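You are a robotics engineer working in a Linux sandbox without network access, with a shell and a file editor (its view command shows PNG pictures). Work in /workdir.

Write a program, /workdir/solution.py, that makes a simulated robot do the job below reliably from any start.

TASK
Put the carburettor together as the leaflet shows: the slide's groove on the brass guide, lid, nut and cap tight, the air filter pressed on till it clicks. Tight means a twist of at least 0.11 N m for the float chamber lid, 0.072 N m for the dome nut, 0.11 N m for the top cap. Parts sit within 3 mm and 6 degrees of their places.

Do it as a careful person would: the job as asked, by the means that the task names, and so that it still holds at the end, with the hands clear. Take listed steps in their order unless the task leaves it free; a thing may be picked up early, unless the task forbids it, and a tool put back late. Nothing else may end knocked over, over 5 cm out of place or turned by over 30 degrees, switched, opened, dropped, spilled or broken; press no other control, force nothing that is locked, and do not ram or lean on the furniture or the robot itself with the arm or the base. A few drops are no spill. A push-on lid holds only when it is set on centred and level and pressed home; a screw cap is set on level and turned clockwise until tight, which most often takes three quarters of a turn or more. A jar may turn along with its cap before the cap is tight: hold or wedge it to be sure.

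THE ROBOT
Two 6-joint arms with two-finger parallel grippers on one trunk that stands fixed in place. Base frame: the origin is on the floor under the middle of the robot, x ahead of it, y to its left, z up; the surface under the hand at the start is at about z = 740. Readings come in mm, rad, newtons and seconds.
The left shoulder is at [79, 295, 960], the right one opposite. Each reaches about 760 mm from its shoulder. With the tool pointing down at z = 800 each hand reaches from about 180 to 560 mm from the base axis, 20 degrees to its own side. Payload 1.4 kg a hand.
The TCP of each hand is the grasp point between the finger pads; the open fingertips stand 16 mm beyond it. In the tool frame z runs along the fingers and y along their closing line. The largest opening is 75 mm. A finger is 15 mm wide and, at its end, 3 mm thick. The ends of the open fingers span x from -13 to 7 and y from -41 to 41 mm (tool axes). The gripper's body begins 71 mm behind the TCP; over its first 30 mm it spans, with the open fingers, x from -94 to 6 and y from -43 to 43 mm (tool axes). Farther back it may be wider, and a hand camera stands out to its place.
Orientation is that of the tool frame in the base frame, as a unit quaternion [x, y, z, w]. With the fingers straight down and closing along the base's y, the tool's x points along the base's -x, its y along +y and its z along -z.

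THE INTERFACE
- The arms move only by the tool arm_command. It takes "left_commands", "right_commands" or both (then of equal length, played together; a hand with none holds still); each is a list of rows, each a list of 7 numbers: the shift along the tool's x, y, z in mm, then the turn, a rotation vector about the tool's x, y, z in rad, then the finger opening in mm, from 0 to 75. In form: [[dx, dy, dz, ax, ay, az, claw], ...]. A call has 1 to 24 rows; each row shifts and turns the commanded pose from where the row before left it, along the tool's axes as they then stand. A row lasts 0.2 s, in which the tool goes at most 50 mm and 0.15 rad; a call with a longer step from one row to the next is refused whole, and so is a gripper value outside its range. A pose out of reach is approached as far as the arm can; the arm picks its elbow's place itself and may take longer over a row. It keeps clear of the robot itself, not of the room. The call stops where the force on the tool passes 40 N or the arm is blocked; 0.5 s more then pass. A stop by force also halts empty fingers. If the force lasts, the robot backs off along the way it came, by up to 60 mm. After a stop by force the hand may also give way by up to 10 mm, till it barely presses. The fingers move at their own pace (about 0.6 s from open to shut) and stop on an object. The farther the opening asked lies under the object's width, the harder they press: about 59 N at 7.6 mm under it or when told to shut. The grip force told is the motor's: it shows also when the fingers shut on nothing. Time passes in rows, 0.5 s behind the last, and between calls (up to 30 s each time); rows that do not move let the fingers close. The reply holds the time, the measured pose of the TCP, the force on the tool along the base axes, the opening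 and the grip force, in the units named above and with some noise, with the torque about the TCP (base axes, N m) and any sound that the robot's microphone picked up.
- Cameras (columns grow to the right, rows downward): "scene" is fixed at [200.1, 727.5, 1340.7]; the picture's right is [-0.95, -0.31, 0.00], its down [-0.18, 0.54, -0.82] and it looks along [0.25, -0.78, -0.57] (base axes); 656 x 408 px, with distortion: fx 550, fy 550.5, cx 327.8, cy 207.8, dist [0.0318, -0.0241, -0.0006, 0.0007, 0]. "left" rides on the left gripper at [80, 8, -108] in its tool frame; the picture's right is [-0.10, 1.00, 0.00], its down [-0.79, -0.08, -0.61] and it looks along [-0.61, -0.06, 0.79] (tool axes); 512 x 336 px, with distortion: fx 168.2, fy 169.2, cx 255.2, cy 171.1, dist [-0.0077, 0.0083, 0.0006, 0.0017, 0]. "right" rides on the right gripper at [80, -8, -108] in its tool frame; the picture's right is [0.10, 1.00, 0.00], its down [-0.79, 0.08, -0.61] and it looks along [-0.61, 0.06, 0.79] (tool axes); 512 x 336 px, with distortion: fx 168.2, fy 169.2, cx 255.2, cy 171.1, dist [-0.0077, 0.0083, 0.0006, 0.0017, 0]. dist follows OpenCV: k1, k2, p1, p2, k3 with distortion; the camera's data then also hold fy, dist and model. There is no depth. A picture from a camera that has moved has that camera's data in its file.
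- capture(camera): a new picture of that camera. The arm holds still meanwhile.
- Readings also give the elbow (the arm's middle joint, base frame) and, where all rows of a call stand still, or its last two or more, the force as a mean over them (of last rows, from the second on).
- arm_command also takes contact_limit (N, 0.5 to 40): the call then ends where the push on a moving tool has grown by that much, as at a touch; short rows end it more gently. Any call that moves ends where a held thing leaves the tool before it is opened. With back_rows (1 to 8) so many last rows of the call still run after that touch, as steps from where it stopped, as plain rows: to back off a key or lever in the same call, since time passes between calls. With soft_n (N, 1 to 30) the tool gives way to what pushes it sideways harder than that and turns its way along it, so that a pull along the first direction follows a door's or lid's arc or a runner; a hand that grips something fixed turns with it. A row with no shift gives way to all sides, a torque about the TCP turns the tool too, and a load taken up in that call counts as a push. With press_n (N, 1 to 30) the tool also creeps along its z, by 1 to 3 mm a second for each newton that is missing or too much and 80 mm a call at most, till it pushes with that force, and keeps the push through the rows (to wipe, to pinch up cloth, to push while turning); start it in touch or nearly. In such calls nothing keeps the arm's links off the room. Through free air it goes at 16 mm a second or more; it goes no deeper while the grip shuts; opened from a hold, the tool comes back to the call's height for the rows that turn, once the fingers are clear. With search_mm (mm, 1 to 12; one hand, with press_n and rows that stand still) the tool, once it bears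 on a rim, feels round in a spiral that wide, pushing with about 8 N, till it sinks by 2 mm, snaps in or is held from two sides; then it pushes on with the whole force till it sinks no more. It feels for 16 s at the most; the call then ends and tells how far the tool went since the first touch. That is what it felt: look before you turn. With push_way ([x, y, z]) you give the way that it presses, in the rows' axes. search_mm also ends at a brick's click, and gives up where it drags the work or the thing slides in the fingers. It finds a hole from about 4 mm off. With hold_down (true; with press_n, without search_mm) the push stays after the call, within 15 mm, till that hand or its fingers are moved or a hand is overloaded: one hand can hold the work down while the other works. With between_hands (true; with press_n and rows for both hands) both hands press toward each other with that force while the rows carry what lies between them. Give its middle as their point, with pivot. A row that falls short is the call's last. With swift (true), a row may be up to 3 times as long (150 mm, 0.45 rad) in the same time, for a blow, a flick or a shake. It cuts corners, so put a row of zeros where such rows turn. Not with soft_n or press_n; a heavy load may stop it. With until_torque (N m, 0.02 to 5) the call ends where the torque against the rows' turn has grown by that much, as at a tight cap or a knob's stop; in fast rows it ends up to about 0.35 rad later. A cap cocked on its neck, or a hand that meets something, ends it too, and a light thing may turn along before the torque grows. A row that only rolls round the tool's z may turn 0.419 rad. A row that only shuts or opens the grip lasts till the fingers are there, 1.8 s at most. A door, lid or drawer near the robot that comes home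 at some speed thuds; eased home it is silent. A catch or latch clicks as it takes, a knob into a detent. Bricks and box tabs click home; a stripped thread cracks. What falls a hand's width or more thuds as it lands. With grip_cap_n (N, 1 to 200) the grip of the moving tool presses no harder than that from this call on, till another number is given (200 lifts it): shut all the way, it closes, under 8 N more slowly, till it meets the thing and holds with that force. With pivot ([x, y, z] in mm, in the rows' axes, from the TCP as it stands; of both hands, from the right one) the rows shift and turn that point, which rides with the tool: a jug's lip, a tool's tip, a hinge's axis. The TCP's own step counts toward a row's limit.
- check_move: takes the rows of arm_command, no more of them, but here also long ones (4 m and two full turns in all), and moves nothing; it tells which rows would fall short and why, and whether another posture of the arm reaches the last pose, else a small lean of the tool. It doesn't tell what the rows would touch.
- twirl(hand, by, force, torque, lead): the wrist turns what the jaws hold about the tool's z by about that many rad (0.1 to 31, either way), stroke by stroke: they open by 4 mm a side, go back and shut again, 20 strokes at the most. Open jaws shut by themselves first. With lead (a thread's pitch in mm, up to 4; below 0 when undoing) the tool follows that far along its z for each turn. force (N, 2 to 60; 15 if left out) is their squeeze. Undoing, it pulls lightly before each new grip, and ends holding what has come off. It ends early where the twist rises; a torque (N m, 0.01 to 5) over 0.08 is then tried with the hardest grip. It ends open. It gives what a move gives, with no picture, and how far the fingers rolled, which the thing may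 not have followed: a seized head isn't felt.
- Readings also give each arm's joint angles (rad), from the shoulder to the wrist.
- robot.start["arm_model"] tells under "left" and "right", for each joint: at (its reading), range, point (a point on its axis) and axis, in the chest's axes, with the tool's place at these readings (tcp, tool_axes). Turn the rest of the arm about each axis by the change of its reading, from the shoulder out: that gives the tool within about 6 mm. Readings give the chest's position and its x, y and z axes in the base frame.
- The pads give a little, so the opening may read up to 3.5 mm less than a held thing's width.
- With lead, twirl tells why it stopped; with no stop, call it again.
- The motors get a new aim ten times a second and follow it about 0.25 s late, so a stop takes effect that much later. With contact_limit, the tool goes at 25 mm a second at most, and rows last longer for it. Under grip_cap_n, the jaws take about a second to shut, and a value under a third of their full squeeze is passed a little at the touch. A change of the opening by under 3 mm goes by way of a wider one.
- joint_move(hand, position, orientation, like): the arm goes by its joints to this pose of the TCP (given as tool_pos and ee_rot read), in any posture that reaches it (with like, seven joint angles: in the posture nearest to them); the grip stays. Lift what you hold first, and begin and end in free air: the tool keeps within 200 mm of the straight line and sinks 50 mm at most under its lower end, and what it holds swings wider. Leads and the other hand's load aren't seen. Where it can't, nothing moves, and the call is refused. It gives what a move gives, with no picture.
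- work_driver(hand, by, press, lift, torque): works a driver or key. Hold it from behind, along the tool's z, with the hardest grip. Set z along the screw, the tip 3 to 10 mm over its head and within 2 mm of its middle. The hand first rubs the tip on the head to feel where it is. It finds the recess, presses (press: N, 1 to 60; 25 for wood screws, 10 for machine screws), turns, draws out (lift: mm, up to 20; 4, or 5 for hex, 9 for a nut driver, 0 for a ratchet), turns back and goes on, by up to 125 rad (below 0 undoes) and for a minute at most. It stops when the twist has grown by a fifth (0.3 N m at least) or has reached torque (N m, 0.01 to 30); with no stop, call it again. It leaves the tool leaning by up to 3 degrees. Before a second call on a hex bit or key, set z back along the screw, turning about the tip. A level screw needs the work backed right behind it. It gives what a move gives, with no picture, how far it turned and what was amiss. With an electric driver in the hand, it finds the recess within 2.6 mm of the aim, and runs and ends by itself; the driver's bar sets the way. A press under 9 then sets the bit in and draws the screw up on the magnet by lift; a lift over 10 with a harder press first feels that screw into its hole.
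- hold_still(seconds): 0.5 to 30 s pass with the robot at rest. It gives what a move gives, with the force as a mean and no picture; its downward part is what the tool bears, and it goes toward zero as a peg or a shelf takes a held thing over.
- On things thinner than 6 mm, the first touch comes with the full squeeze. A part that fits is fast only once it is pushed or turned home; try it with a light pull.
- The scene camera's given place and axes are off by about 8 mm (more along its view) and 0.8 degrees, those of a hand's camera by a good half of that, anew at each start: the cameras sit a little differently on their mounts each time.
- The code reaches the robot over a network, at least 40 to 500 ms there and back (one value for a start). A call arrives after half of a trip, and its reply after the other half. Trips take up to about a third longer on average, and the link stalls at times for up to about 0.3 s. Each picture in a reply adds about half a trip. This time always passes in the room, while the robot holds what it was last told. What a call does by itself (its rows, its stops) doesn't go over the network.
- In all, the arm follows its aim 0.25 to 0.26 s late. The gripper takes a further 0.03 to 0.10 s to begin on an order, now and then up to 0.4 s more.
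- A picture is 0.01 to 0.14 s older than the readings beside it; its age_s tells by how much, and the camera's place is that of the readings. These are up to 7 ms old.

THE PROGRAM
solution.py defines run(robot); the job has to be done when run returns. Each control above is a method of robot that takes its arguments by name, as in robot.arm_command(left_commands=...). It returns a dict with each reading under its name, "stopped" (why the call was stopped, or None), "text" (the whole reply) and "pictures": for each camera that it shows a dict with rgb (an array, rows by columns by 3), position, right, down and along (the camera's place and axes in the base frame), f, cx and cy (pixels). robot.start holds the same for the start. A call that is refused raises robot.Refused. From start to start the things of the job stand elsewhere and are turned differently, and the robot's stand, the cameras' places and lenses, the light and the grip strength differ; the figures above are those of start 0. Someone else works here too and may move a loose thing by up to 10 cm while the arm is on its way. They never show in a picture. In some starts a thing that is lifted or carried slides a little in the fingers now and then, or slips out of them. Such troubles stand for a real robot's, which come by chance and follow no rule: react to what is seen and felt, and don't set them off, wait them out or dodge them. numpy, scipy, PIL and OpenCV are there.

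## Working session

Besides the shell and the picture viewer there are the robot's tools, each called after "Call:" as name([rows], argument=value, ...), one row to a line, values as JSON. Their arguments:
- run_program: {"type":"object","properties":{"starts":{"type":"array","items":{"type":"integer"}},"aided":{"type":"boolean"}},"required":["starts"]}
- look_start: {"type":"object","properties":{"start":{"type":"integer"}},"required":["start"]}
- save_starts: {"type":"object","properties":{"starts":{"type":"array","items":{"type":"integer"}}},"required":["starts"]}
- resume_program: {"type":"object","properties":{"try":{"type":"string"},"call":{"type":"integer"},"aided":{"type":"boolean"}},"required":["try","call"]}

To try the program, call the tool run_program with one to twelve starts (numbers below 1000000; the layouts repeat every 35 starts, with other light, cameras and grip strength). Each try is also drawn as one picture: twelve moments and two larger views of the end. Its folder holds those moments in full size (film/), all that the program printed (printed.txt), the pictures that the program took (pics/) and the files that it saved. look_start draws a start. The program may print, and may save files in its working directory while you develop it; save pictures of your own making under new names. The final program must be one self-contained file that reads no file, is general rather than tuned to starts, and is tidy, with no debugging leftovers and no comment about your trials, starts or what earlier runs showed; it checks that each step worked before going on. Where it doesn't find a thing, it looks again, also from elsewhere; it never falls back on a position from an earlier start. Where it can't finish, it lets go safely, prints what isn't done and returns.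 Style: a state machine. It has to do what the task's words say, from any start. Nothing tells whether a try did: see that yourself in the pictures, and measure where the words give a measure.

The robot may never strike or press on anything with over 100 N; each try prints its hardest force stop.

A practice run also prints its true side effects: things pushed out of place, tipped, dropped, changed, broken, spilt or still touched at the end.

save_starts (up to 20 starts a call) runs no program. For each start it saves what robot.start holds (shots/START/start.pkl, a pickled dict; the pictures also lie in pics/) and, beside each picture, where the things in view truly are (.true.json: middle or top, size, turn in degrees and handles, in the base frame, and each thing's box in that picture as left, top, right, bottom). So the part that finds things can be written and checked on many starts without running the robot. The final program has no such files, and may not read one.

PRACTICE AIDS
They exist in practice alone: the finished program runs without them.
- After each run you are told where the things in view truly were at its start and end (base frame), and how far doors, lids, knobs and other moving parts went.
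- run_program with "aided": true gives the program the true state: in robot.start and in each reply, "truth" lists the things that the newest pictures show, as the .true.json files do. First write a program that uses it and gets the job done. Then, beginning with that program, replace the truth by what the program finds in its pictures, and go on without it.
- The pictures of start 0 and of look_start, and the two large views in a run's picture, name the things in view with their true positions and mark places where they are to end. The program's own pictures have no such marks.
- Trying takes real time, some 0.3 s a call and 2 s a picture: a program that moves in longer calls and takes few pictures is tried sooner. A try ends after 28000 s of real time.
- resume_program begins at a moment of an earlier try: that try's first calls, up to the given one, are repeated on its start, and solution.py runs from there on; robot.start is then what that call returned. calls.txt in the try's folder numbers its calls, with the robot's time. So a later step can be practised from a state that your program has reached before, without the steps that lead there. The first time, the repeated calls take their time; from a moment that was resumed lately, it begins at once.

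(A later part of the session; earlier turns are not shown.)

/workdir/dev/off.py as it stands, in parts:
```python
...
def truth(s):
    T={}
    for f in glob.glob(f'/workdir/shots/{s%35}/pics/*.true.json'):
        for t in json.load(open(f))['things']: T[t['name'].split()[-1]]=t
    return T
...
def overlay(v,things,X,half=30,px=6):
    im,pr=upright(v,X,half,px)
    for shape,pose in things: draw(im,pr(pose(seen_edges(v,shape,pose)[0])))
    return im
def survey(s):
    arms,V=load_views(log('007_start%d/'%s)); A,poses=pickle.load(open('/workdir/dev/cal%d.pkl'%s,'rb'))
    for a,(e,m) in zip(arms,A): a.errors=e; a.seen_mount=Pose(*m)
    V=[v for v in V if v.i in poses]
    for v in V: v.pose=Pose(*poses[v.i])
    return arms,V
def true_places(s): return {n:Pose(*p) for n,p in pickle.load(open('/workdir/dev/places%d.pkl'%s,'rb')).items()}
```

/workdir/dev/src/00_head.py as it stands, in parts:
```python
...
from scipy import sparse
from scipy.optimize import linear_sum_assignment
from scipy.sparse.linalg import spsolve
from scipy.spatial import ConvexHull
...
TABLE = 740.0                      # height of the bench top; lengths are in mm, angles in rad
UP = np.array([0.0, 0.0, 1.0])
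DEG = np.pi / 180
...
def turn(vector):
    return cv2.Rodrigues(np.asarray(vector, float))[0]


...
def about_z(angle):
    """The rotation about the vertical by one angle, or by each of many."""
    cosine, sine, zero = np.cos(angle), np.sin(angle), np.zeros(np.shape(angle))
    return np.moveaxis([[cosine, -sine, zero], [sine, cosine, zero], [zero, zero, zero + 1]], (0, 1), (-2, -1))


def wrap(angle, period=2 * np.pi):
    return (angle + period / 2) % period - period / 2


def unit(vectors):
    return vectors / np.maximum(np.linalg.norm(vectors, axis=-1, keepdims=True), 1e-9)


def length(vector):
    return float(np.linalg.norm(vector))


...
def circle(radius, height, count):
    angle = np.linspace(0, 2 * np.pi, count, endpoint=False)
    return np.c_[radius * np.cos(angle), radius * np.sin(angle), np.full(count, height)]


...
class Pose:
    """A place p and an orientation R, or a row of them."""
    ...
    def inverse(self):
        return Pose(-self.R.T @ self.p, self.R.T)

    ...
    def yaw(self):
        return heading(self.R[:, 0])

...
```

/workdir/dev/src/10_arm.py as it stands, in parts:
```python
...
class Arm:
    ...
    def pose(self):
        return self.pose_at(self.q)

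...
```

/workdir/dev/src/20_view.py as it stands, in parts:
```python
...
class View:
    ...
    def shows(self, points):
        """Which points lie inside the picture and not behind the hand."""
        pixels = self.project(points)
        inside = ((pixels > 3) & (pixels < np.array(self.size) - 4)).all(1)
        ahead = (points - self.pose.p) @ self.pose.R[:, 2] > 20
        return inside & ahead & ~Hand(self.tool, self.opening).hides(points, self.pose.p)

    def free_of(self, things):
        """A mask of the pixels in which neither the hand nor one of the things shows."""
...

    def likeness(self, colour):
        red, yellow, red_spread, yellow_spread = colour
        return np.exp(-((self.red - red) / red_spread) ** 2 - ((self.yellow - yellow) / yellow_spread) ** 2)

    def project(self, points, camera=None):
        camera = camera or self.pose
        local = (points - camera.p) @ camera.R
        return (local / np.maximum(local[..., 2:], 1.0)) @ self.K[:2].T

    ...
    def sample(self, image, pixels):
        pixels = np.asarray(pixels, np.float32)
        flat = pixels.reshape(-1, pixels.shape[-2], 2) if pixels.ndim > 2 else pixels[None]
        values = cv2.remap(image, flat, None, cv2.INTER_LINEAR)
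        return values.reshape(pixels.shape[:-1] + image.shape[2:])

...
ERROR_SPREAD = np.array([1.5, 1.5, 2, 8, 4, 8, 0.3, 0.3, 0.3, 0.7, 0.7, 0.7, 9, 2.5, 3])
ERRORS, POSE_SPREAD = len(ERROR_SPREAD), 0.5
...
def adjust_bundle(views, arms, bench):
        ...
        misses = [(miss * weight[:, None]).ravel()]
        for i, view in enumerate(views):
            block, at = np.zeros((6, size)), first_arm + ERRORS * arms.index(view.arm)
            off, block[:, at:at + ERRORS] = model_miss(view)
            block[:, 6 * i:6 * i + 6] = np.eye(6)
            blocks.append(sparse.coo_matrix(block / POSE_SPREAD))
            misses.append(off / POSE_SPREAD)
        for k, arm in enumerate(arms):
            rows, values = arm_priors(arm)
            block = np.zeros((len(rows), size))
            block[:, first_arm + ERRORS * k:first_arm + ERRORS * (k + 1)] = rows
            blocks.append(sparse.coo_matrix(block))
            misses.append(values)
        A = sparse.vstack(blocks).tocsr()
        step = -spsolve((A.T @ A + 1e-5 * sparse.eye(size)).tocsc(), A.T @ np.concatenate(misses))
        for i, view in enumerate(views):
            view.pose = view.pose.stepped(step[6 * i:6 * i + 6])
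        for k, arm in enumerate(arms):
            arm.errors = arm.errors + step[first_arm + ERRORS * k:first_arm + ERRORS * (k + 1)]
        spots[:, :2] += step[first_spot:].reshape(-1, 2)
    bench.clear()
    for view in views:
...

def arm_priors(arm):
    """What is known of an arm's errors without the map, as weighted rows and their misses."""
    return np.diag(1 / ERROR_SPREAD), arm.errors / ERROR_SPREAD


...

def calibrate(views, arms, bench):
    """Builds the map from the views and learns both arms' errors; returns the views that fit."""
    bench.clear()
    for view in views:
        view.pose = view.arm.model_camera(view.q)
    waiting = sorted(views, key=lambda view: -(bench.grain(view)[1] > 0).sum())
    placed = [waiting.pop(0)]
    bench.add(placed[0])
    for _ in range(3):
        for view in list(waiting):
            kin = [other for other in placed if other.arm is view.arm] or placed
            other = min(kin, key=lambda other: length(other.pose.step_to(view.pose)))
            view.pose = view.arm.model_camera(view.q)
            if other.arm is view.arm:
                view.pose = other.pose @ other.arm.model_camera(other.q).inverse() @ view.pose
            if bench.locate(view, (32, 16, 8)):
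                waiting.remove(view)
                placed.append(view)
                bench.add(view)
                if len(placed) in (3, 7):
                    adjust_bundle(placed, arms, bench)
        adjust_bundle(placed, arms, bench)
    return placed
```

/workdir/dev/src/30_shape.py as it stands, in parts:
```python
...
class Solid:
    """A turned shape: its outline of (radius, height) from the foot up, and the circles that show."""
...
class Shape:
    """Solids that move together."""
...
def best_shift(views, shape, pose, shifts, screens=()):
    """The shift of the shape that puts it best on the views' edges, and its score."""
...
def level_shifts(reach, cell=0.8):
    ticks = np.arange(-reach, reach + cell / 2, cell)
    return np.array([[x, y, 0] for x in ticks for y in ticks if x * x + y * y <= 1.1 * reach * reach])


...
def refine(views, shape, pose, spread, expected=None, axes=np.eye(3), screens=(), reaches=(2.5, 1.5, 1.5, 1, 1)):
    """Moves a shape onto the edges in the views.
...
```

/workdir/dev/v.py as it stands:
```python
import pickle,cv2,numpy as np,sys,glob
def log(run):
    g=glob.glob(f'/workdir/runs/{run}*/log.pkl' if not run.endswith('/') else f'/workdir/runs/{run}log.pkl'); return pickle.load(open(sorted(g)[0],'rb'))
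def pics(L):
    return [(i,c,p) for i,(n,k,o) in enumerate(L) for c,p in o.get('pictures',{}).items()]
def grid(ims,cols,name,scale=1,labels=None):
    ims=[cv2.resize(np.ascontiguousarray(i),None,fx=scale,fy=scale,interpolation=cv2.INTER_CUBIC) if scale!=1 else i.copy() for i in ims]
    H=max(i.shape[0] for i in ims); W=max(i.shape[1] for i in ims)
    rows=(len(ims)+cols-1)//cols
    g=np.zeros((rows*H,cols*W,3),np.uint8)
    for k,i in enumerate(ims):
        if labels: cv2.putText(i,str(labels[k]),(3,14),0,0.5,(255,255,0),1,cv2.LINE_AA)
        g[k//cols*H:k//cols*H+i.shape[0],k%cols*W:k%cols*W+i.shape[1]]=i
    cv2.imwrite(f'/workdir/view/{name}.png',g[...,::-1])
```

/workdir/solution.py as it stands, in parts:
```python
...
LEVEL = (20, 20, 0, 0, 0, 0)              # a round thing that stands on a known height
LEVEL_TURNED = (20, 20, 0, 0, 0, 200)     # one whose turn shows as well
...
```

```bash
cd /workdir/dev; df -h /workdir | tail -1; cat > src/40_parts.py <<'E'
# ---------------------------------------------------------------- the parts

# Colours as log(red / green) and log(green / blue), and how far each may stray.
GREY, BRASS, GREEN = (0.01, 0.03, 0.1, 0.12), (0.22, 0.62, 0.2, 0.22), (-0.6, 0.43, 0.4, 0.3)
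WIRE, MAT = (0.095, 0.09, 0.07, 0.06), (0.26, 0.16, 0.07, 0.06)


class Mark:
    """A round patch of one colour on a part; the colour is not expected around it."""

    def __init__(self, colour, height, radius, x=0.0, around=0.6):
        inside = np.vstack([[0, 0, height], circle(0.7 * radius, height, 6)])
        self.colour, self.around = colour, around
        self.points = np.vstack([inside, circle(radius + 4, height, 8)]) + [x, 0, 0]


@dataclass(eq=False)
class Part:
    """What a part looks like, how it is held and where it goes; places are in the body's frame."""
    name: str
    shape: Shape
    marks: list
    width: float                 # between the fingers
    grip: float                  # height of the pads over its foot
    force: float                 # of the grip, N
    seat: Pose = field(default_factory=Pose)     # of its foot when it is home
    mouth: float = 0.0           # height at which its foot meets the bore, stud or thread
    depth: float = 0.0           # how far the hand takes it past the mouth
    thread: float = 0.0          # rad from the first bite to its seat
    keyed: bool = False          # whether its turn matters

    def at_height(self, height):
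        return Pose([self.seat.p[0], 0, height])


ALONG_X, ALONG_Y = turn([0, np.pi / 2, 0]), turn([-np.pi / 2, 0, 0])

# The body's origin is under the tower; x points to the brass screw and the guide, -y out of the intake.
CHAMBER, TUBE_HEIGHT, TUBE_END = -46.0, 33.7, 34.0
DOME = [(6.3 * np.cos(a), 9.7 + 6.3 * np.sin(a)) for a in np.linspace(0, np.pi / 2, 7)]

BODY = Part("body", Shape([
    Solid([(19.3, 0), (19.7, 50)], [(19.7, 50), (15.3, 50), (19.3, 0)], Pose([CHAMBER, 0, 0])),
    Solid([(16, 0), (16, 5), (13.6, 14), (13.6, 76)], [(13.6, 76), (8.8, 76), (16, 0)]),
    Solid([(11.4, -TUBE_END), (12.4, -33), (12.4, -27), (13.2, -27), (13.2, 25.5), (14.1, 25.5), (14.1, 32),
           (12.1, TUBE_END)],
          [(8.7, -TUBE_END), (11.4, -TUBE_END), (13.2, -27), (14.1, 25.5), (9, TUBE_END), (12.1, TUBE_END)],
          Pose([0, 0, TUBE_HEIGHT], ALONG_Y)),
    Solid([(2, 12), (2, 20), (4.3, 20), (4.3, 24.4)], [(4.3, 24.4)], Pose([0, 0, 28.8], ALONG_X))]),
    [Mark(GREY, 75, 13.6, around=0.4), Mark(GREY, 49, 19.7, CHAMBER), Mark(GREY, 40, 13.6, around=0)],
    width=27.2, grip=64, force=55, keyed=True)
FLOAT = Part("float", Shape([
    Solid([(11, 0), (13.7, 2.8), (13.7, 22.6), (11, 26), (1, 26), (1, 36)], [(13.7, 2.8), (13.7, 22.6), (11, 26)])]),
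    [Mark(BRASS, 22, 13.7)], width=27.4, grip=18, force=25, seat=Pose([CHAMBER, 0, 12]), mouth=50, depth=8)
LID = Part("lid", Shape([
    Solid([(15, 0), (15, 5.2), (20.8, 5.2), (20.8, 13.6), (9, 13.6), (9, 14.8), (3.8, 14.8), (3.8, 34)],
          [(20.8, 5.2), (20.8, 13.6), (3.8, 34)])]),
    [Mark(GREY, 13, 20.8), Mark(BRASS, 28, 3, around=0.3)],
    width=41.6, grip=12, force=45, seat=Pose([CHAMBER, 0, 45]), mouth=50, depth=2, thread=1130 * DEG)
UNION = Part("union", Shape([
    Solid([(8.8, 0), (8.8, 9.9), (8.1, 10.8)], [(8.8, 0), (8.8, 9.9), (3.9, 10.8)]),
    Solid([(2.7, -23), (2.7, -8)], [(2.7, -23)], Pose([0, 0, 5.8], ALONG_X))]),
    [Mark(GREEN, 8, 8.8), Mark(GREEN, 6, 2.5, -17, around=0.3)],
    width=17.6, grip=8.5, force=25, seat=Pose([CHAMBER, 0, 61]), mouth=79, depth=16, keyed=True)
NUT = Part("nut", Shape([Solid([(7.4, 0), (7.4, 9)] + DOME, [(7.4, 0)])]), [Mark(BRASS, 8, 7)],
           width=14.5, grip=8, force=45, seat=Pose([CHAMBER, 0, 74]), mouth=79, depth=1, thread=1300 * DEG)
SLIDE = Part("slide", Shape([Solid([(8.5, 0), (8.5, 30), (2.9, 30), (2.9, 33)], [(8.5, 0), (8.5, 30)])]),
             [Mark(GREY, 30, 8.5, around=0.8)],
             width=17, grip=26, force=25, seat=Pose([0, 0, 24]), mouth=76, depth=15, keyed=True)
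SPRING = Part("spring", Shape([Solid([(6, 0), (6, 30)], [(5.5, 0), (5.5, 30)])]),
              [Mark(WIRE, 22, 5.5), Mark(WIRE, 8, 5.5)],
              width=12, grip=25, force=12, seat=Pose([0, 0, 54]), mouth=76, depth=13)
CAP = Part("cap", Shape([
    Solid([(16.6, 0), (16.6, 9.6), (13.2, 14), (9.2, 18), (3.5, 20), (3.5, 25), (2.2, 25), (2.2, 29)],
          [(16.6, 0), (16.6, 9.6)])]),
    [Mark(GREY, 9, 16.6), Mark(BRASS, 24, 2.5, around=0.3)],
    width=33.2, grip=8, force=45, seat=Pose([0, 0, 70]), mouth=76, depth=3, thread=1070 * DEG)
FILTER = Part("filter", Shape([
    Solid([(17, 0), (17, 9.6), (24.6, 9.6), (24.6, 10.8), (23.7, 10.8), (23.7, 25), (24.6, 25), (24.6, 26),
           (12, 27.3), (0, 28)], [(24.6, 9.6), (24.6, 25.5)])]),
    [Mark(GREY, 26, 24.6, around=0.8)],
    width=48, grip=18, force=50, seat=Pose([0, -27, TUBE_HEIGHT], ALONG_Y.T))

STEPS = [FLOAT, LID, UNION, NUT, SLIDE, SPRING, CAP, FILTER]           # in the leaflet's order
BY_LOOKS = [BODY, FILTER, UNION, LID, CAP, FLOAT, NUT, SLIDE, SPRING]  # the easiest to tell first
LOPSIDED = (BODY, UNION)                                               # their outlines show their turn


# ---------------------------------------------------------------- finding parts

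def colour_scores(views, masks, marks, places):
    """How well the marks' colours show with the part at each of the places."""
    score = 0
    for mark in marks:
        points, sums, counts = places(mark.points), 0, 0
        for view, free in zip(views, masks):
            pixels = view.project(points)
            nearness = (200 / np.linalg.norm(places.p - view.pose.p, axis=1))[:, None] ** 2
            weight = view.sample(free, pixels) * nearness
            sums, counts = sums + view.likeness(mark.colour, pixels) * weight, counts + weight
        inside, around = (sums[:, part].sum(1) / (counts[:, part].sum(1) + 0.5) for part in (slice(7), slice(7, 15)))
        score = score + np.maximum(inside - mark.around * around, 0) / len(marks)
    return score


def turned_places(centres, yaws):
    """Upright poses at each centre with each yaw."""
    return Pose(np.repeat(centres, len(yaws), 0), about_z(np.tile(yaws, len(centres))))


def peaks(scores, keys, apart, count=10):
    """The indices of the best scores whose keys lie apart."""
    scores, found = scores.copy(), []
    while len(found) < count and scores.max(initial=0) > 0.08:
        found.append(scores.argmax())
        scores[np.linalg.norm(keys - keys[found[-1]], axis=1) < apart] = 0
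    return found


def settle(views, part, shape, place, reach, screens):
    """Moves a standing part onto its edges; returns the place and the share of edges that fit."""
    place = best_shift(views, shape, place, level_shifts(reach, 1.2), screens)[0]
    return refine(views, shape, place, LEVEL_TURNED if part in LOPSIDED else LEVEL, screens=screens)


def find(views, part, shape, centres, known):
    """The likeliest place of a standing part among the centres, and how sure that is."""
    masks = [view.free_of(known) for view in views]
    places = turned_places(centres, [0.0])
    scores = colour_scores(views, masks, part.marks[:1] if part in LOPSIDED else part.marks, places)
    places = places[peaks(scores, centres, 14)]
    if part in LOPSIDED and len(places.p):
        places = turned_places(places.p, np.arange(0, 360, 8) * DEG)
        scores = colour_scores(views, masks, part.marks, places)
        places = places[peaks(scores, np.c_[places.p, 30 * places.R[:, 0]], 14)]
    best = (None, 0.0)
    for place in places:
        near = nearest_views(views, place.p + UP * shape.height / 2)
        place, share = settle(near, part, shape, place, 3 + shape.radius / 8, known)
        sure = share * colour_scores(views, masks, part.marks, place[None])[0]
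        best = max(best, (place, sure), key=lambda found: found[1])
        if DEBUG: DEBUG.append((part.name, place, share, sure)) #dev
    return best


def nearest_views(views, point, count=5):
    return sorted((view for view in views if view.shows(point[None])[0]),
                  key=lambda view: length(view.pose.p - point))[:count]


def groove_scores(view, place, screens=()):
    """How much a view speaks for each turn of the slide, in steps of 2 degrees from its present one."""
    free = view.free_of(screens)

    def ring(radius, height):
        pixels = view.project(place(circle(radius, height, 180)))
        tones = np.stack([view.sample(image, pixels) for image in (view.light, view.red, view.yellow)], 1)
        seen = view.sample(free, pixels)
        return [(np.roll(tones, shift, 0), np.roll(seen, shift) > 0.9) for shift in (0, 14, -14)]

    (middle, a), (before, b), (after, c) = ring(7.2, 30)
    notch = np.minimum(before - middle, after - middle)[:, 0] + 3 * np.minimum(middle - before, middle - after)[:, 1]
    score = np.tanh(notch / 0.4) * (a & b & c)
    facing = circle(1, 0, 180) @ unit(place.inverse()(view.pose.p) * [1, 1, 0])
    for height in (6, 12, 18, 24):
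        (middle, a), (before, b), (after, c) = ring(7.8, height)
        bar = np.minimum(before - middle, after - middle)[:, 0]
        score += 0.4 * np.tanh(bar / 0.4) * (a & b & c) * np.clip(2.5 * (facing - 0.4), 0, 1)
    return np.maximum(score, -0.2) * (200 / length(view.pose.p - place.p)) ** 2


def groove_turn(scores):
    """The turn that the scores speak for, and by how much it beats any other."""
    scores = sum(np.roll(scores, shift) for shift in range(-3, 4)) / 7
    best = scores.argmax()
    return wrap(best * 2 * DEG), scores[best] - np.roll(scores, -best)[15:-15].max()


E
python - <<'E'
p='src/20_view.py'; s=open(p).read()
s=s.replace('''    def likeness(self, colour):
        red, yellow, red_spread, yellow_spread = colour
        return np.exp(-((self.red - red) / red_spread) ** 2 - ((self.yellow - yellow) / yellow_spread) ** 2)
''','''    def likeness(self, colour, pixels):
        red, yellow, red_spread, yellow_spread = colour
        return np.exp(-((self.sample(self.red, pixels) - red) / red_spread) ** 2
                      - ((self.sample(self.yellow, pixels) - yellow) / yellow_spread) ** 2)
''')
a=s.index("def arm_priors(arm):"); b=s.index("def calibrate(")
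s=s[:a]+s[b:]
s=s.replace('''            rows, values = arm_priors(arm)
            block = np.zeros((len(rows), size))
            block[:, first_arm + ERRORS * k:first_arm + ERRORS * (k + 1)] = rows
            blocks.append(sparse.coo_matrix(block))
            misses.append(values)
''','''            blocks.append(sparse.diags(1 / ERROR_SPREAD, first_arm + ERRORS * k, (ERRORS, size)))
            misses.append(arm.errors / ERROR_SPREAD)
''')
open(p,'w').write(s)
s=open('src/00_head.py').read().replace("from scipy.optimize import linear_sum_assignment\n",""); open('src/00_head.py','w').write(s)
E
cat > t17.py <<'E'
from off import *
import off
for s in map(int,sys.argv[1:]):
    t=time.time(); arms,V=survey(s); PL=true_places(s); known=[]; out=''
    C=np.array([[x,y,TABLE] for x in range(160,740,4) for y in range(-320,320,4)],float)
    for part in BY_LOOKS:
        off.DEBUG=D=[0]; P,sure=find(V,part,part.shape,C,known); T=PL[part.name]
        good=[d for d in D[1:] if length(d[1].p-T.p)<3]; bad=[d[3] for d in D[1:] if length(d[1].p-T.p)>12]
        e=length(P.p-T.p) if P else 999; out+=' %s %02d/%02d%s'%(part.name[:3],100*max([d[3] for d in good],default=0),100*max(bad,default=0),'' if e<1.5 and (part not in(BODY,UNION) or abs(wrap(P.yaw-truth(s)[part.name]['yaw']*DEG))<.08) else ' ERR%.0f'%e)
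        if part is SLIDE:
            g,c=groove_turn(sum(groove_scores(v,P,known) for v in nearest_views(V,P.p+UP*30,8))); out+=' [groove %.0f c%.2f]'%(wrap(g-truth(s)['slide']['yaw']*DEG)/DEG,c)
        known.append((part.shape,P if e<3 else T))
    print(s,out,'%.0fs'%(time.time()-t))
E
(python t17.py 0 1 9 13 16 17 2>&1 | tail -8 &  python t17.py 19 20 21 23 31 33 2>&1 | tail -8; wait)
```

```text
/dev/vda        252G  5.2G   76G   7% /
19  bod 41/06 fil 59/12 uni 46/05 lid 33/09 cap 42/05 flo 32/05 nut 29/06 sli 47/10 [groove 2 c5.19] spr 35/04 8s
20  bod 30/06 fil 58/12 uni 44/05 lid 33/08 cap 50/07 flo 33/03 nut 28/02 sli 37/14 [groove 3 c4.28] spr 31/07 7s
21  bod 42/05 fil 58/08 uni 54/07 lid 40/07 cap 38/04 flo 41/07 nut 27/06 sli 39/07 [groove -2 c3.34] spr 35/02 7s
23  bod 38/05 fil 68/13 uni 45/09 lid 27/05 cap 45/07 flo 36/09 nut 30/03 sli 40/21 [groove 0 c3.30] spr 30/05 7s
31  bod 30/07 fil 55/11 uni 40/11 lid 19/07 cap 40/08 flo 39/01 nut 18/00 sli 26/05 [groove 0 c3.67] spr 20/04 7s
33  bod 38/05 fil 68/10 uni 53/07 lid 45/07 cap 45/09 flo 38/05 nut 24/06 sli 43/08 [groove 1 c1.49] spr 28/02 7s
0  bod 37/07 fil 61/09 uni 38/09 lid 25/06 cap 47/05 flo 43/02 nut 27/00 sli 46/08 [groove 1 c3.36] spr 34/05 8s
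1  bod 42/06 fil 50/08 uni 47/05 lid 41/06 cap 39/06 flo 47/05 nut 34/11 sli 35/10 [groove -1 c3.93] spr 28/08 8s
9  bod 35/00 fil 62/09 uni 43/08 lid 22/04 cap 40/06 flo 39/06 nut 18/08 sli 25/06 [groove 77 c0.02] spr 22/05 7s
13  bod 22/07 ERR0 fil 62/09 uni 55/07 lid 26/04 cap 45/04 flo 49/04 nut 18/07 sli 42/08 [groove -1 c3.86] spr 33/10 7s
16  bod 36/02 fil 49/16 uni 38/09 lid 23/07 cap 46/09 flo 44/07 nut 29/10 sli 33/05 [groove -1 c0.80] spr 19/03 7s
17  bod 21/15 ERR0 fil 62/11 uni 54/07 lid 25/08 cap 47/06 flo 37/06 nut 28/07 sli 28/06 [groove 0 c1.37] spr 24/07 8s
```

```bash
cd /workdir/dev; python - <<'E'
from off import *
import off
ims=[]
for s in (13,17):
    arms,V=survey(s); PL=true_places(s)
    C=np.array([[x,y,TABLE] for x in range(160,740,4) for y in range(-320,320,4)],float)
    off.DEBUG=D=[0]; P,sure=find(V,BODY,BODY.shape,C,[])
    print(s,PL['body'].p,PL['body'].yaw/DEG,truth(s)['body']['yaw'])
    for d in D[1:6]: print('   ',d[1].p,'%.0f %.2f %.2f'%(d[1].yaw/DEG,d[2],d[3]))
    for v in nearest_views(V,P.p+UP*40,3): ims.append(overlay(v,[(BODY.shape,P)],P.p+UP*40,70,2))
grid(ims,6,'a')
E
```

```text
13 [265.94 -60.43 740.  ] 99.1578085217589 99.0
    [265.99 -60.37 740.  ] 105 0.32 0.23
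    [695.83 193.86 740.  ] 17 0.09 0.06
    [697.54 184.39 740.  ] 133 0.07 0.04
    [683.39 183.09 740.  ] 173 0.06 0.04
    [681.66 176.27 740.  ] 48 0.08 0.04
17 [ 440.88 -114.27  740.  ] 82.44214417440857 83.0
    [ 440.86 -114.12  740.  ] 89 0.30 0.22
    [735.19 183.86 740.  ] 17 0.10 0.06
    [661.62 156.92 740.  ] -161 0.13 0.09
    [713.9  176.17 740.  ] 176 0.10 0.06
    [719.57 187.28 740.  ] 144 0.07 0.04
```

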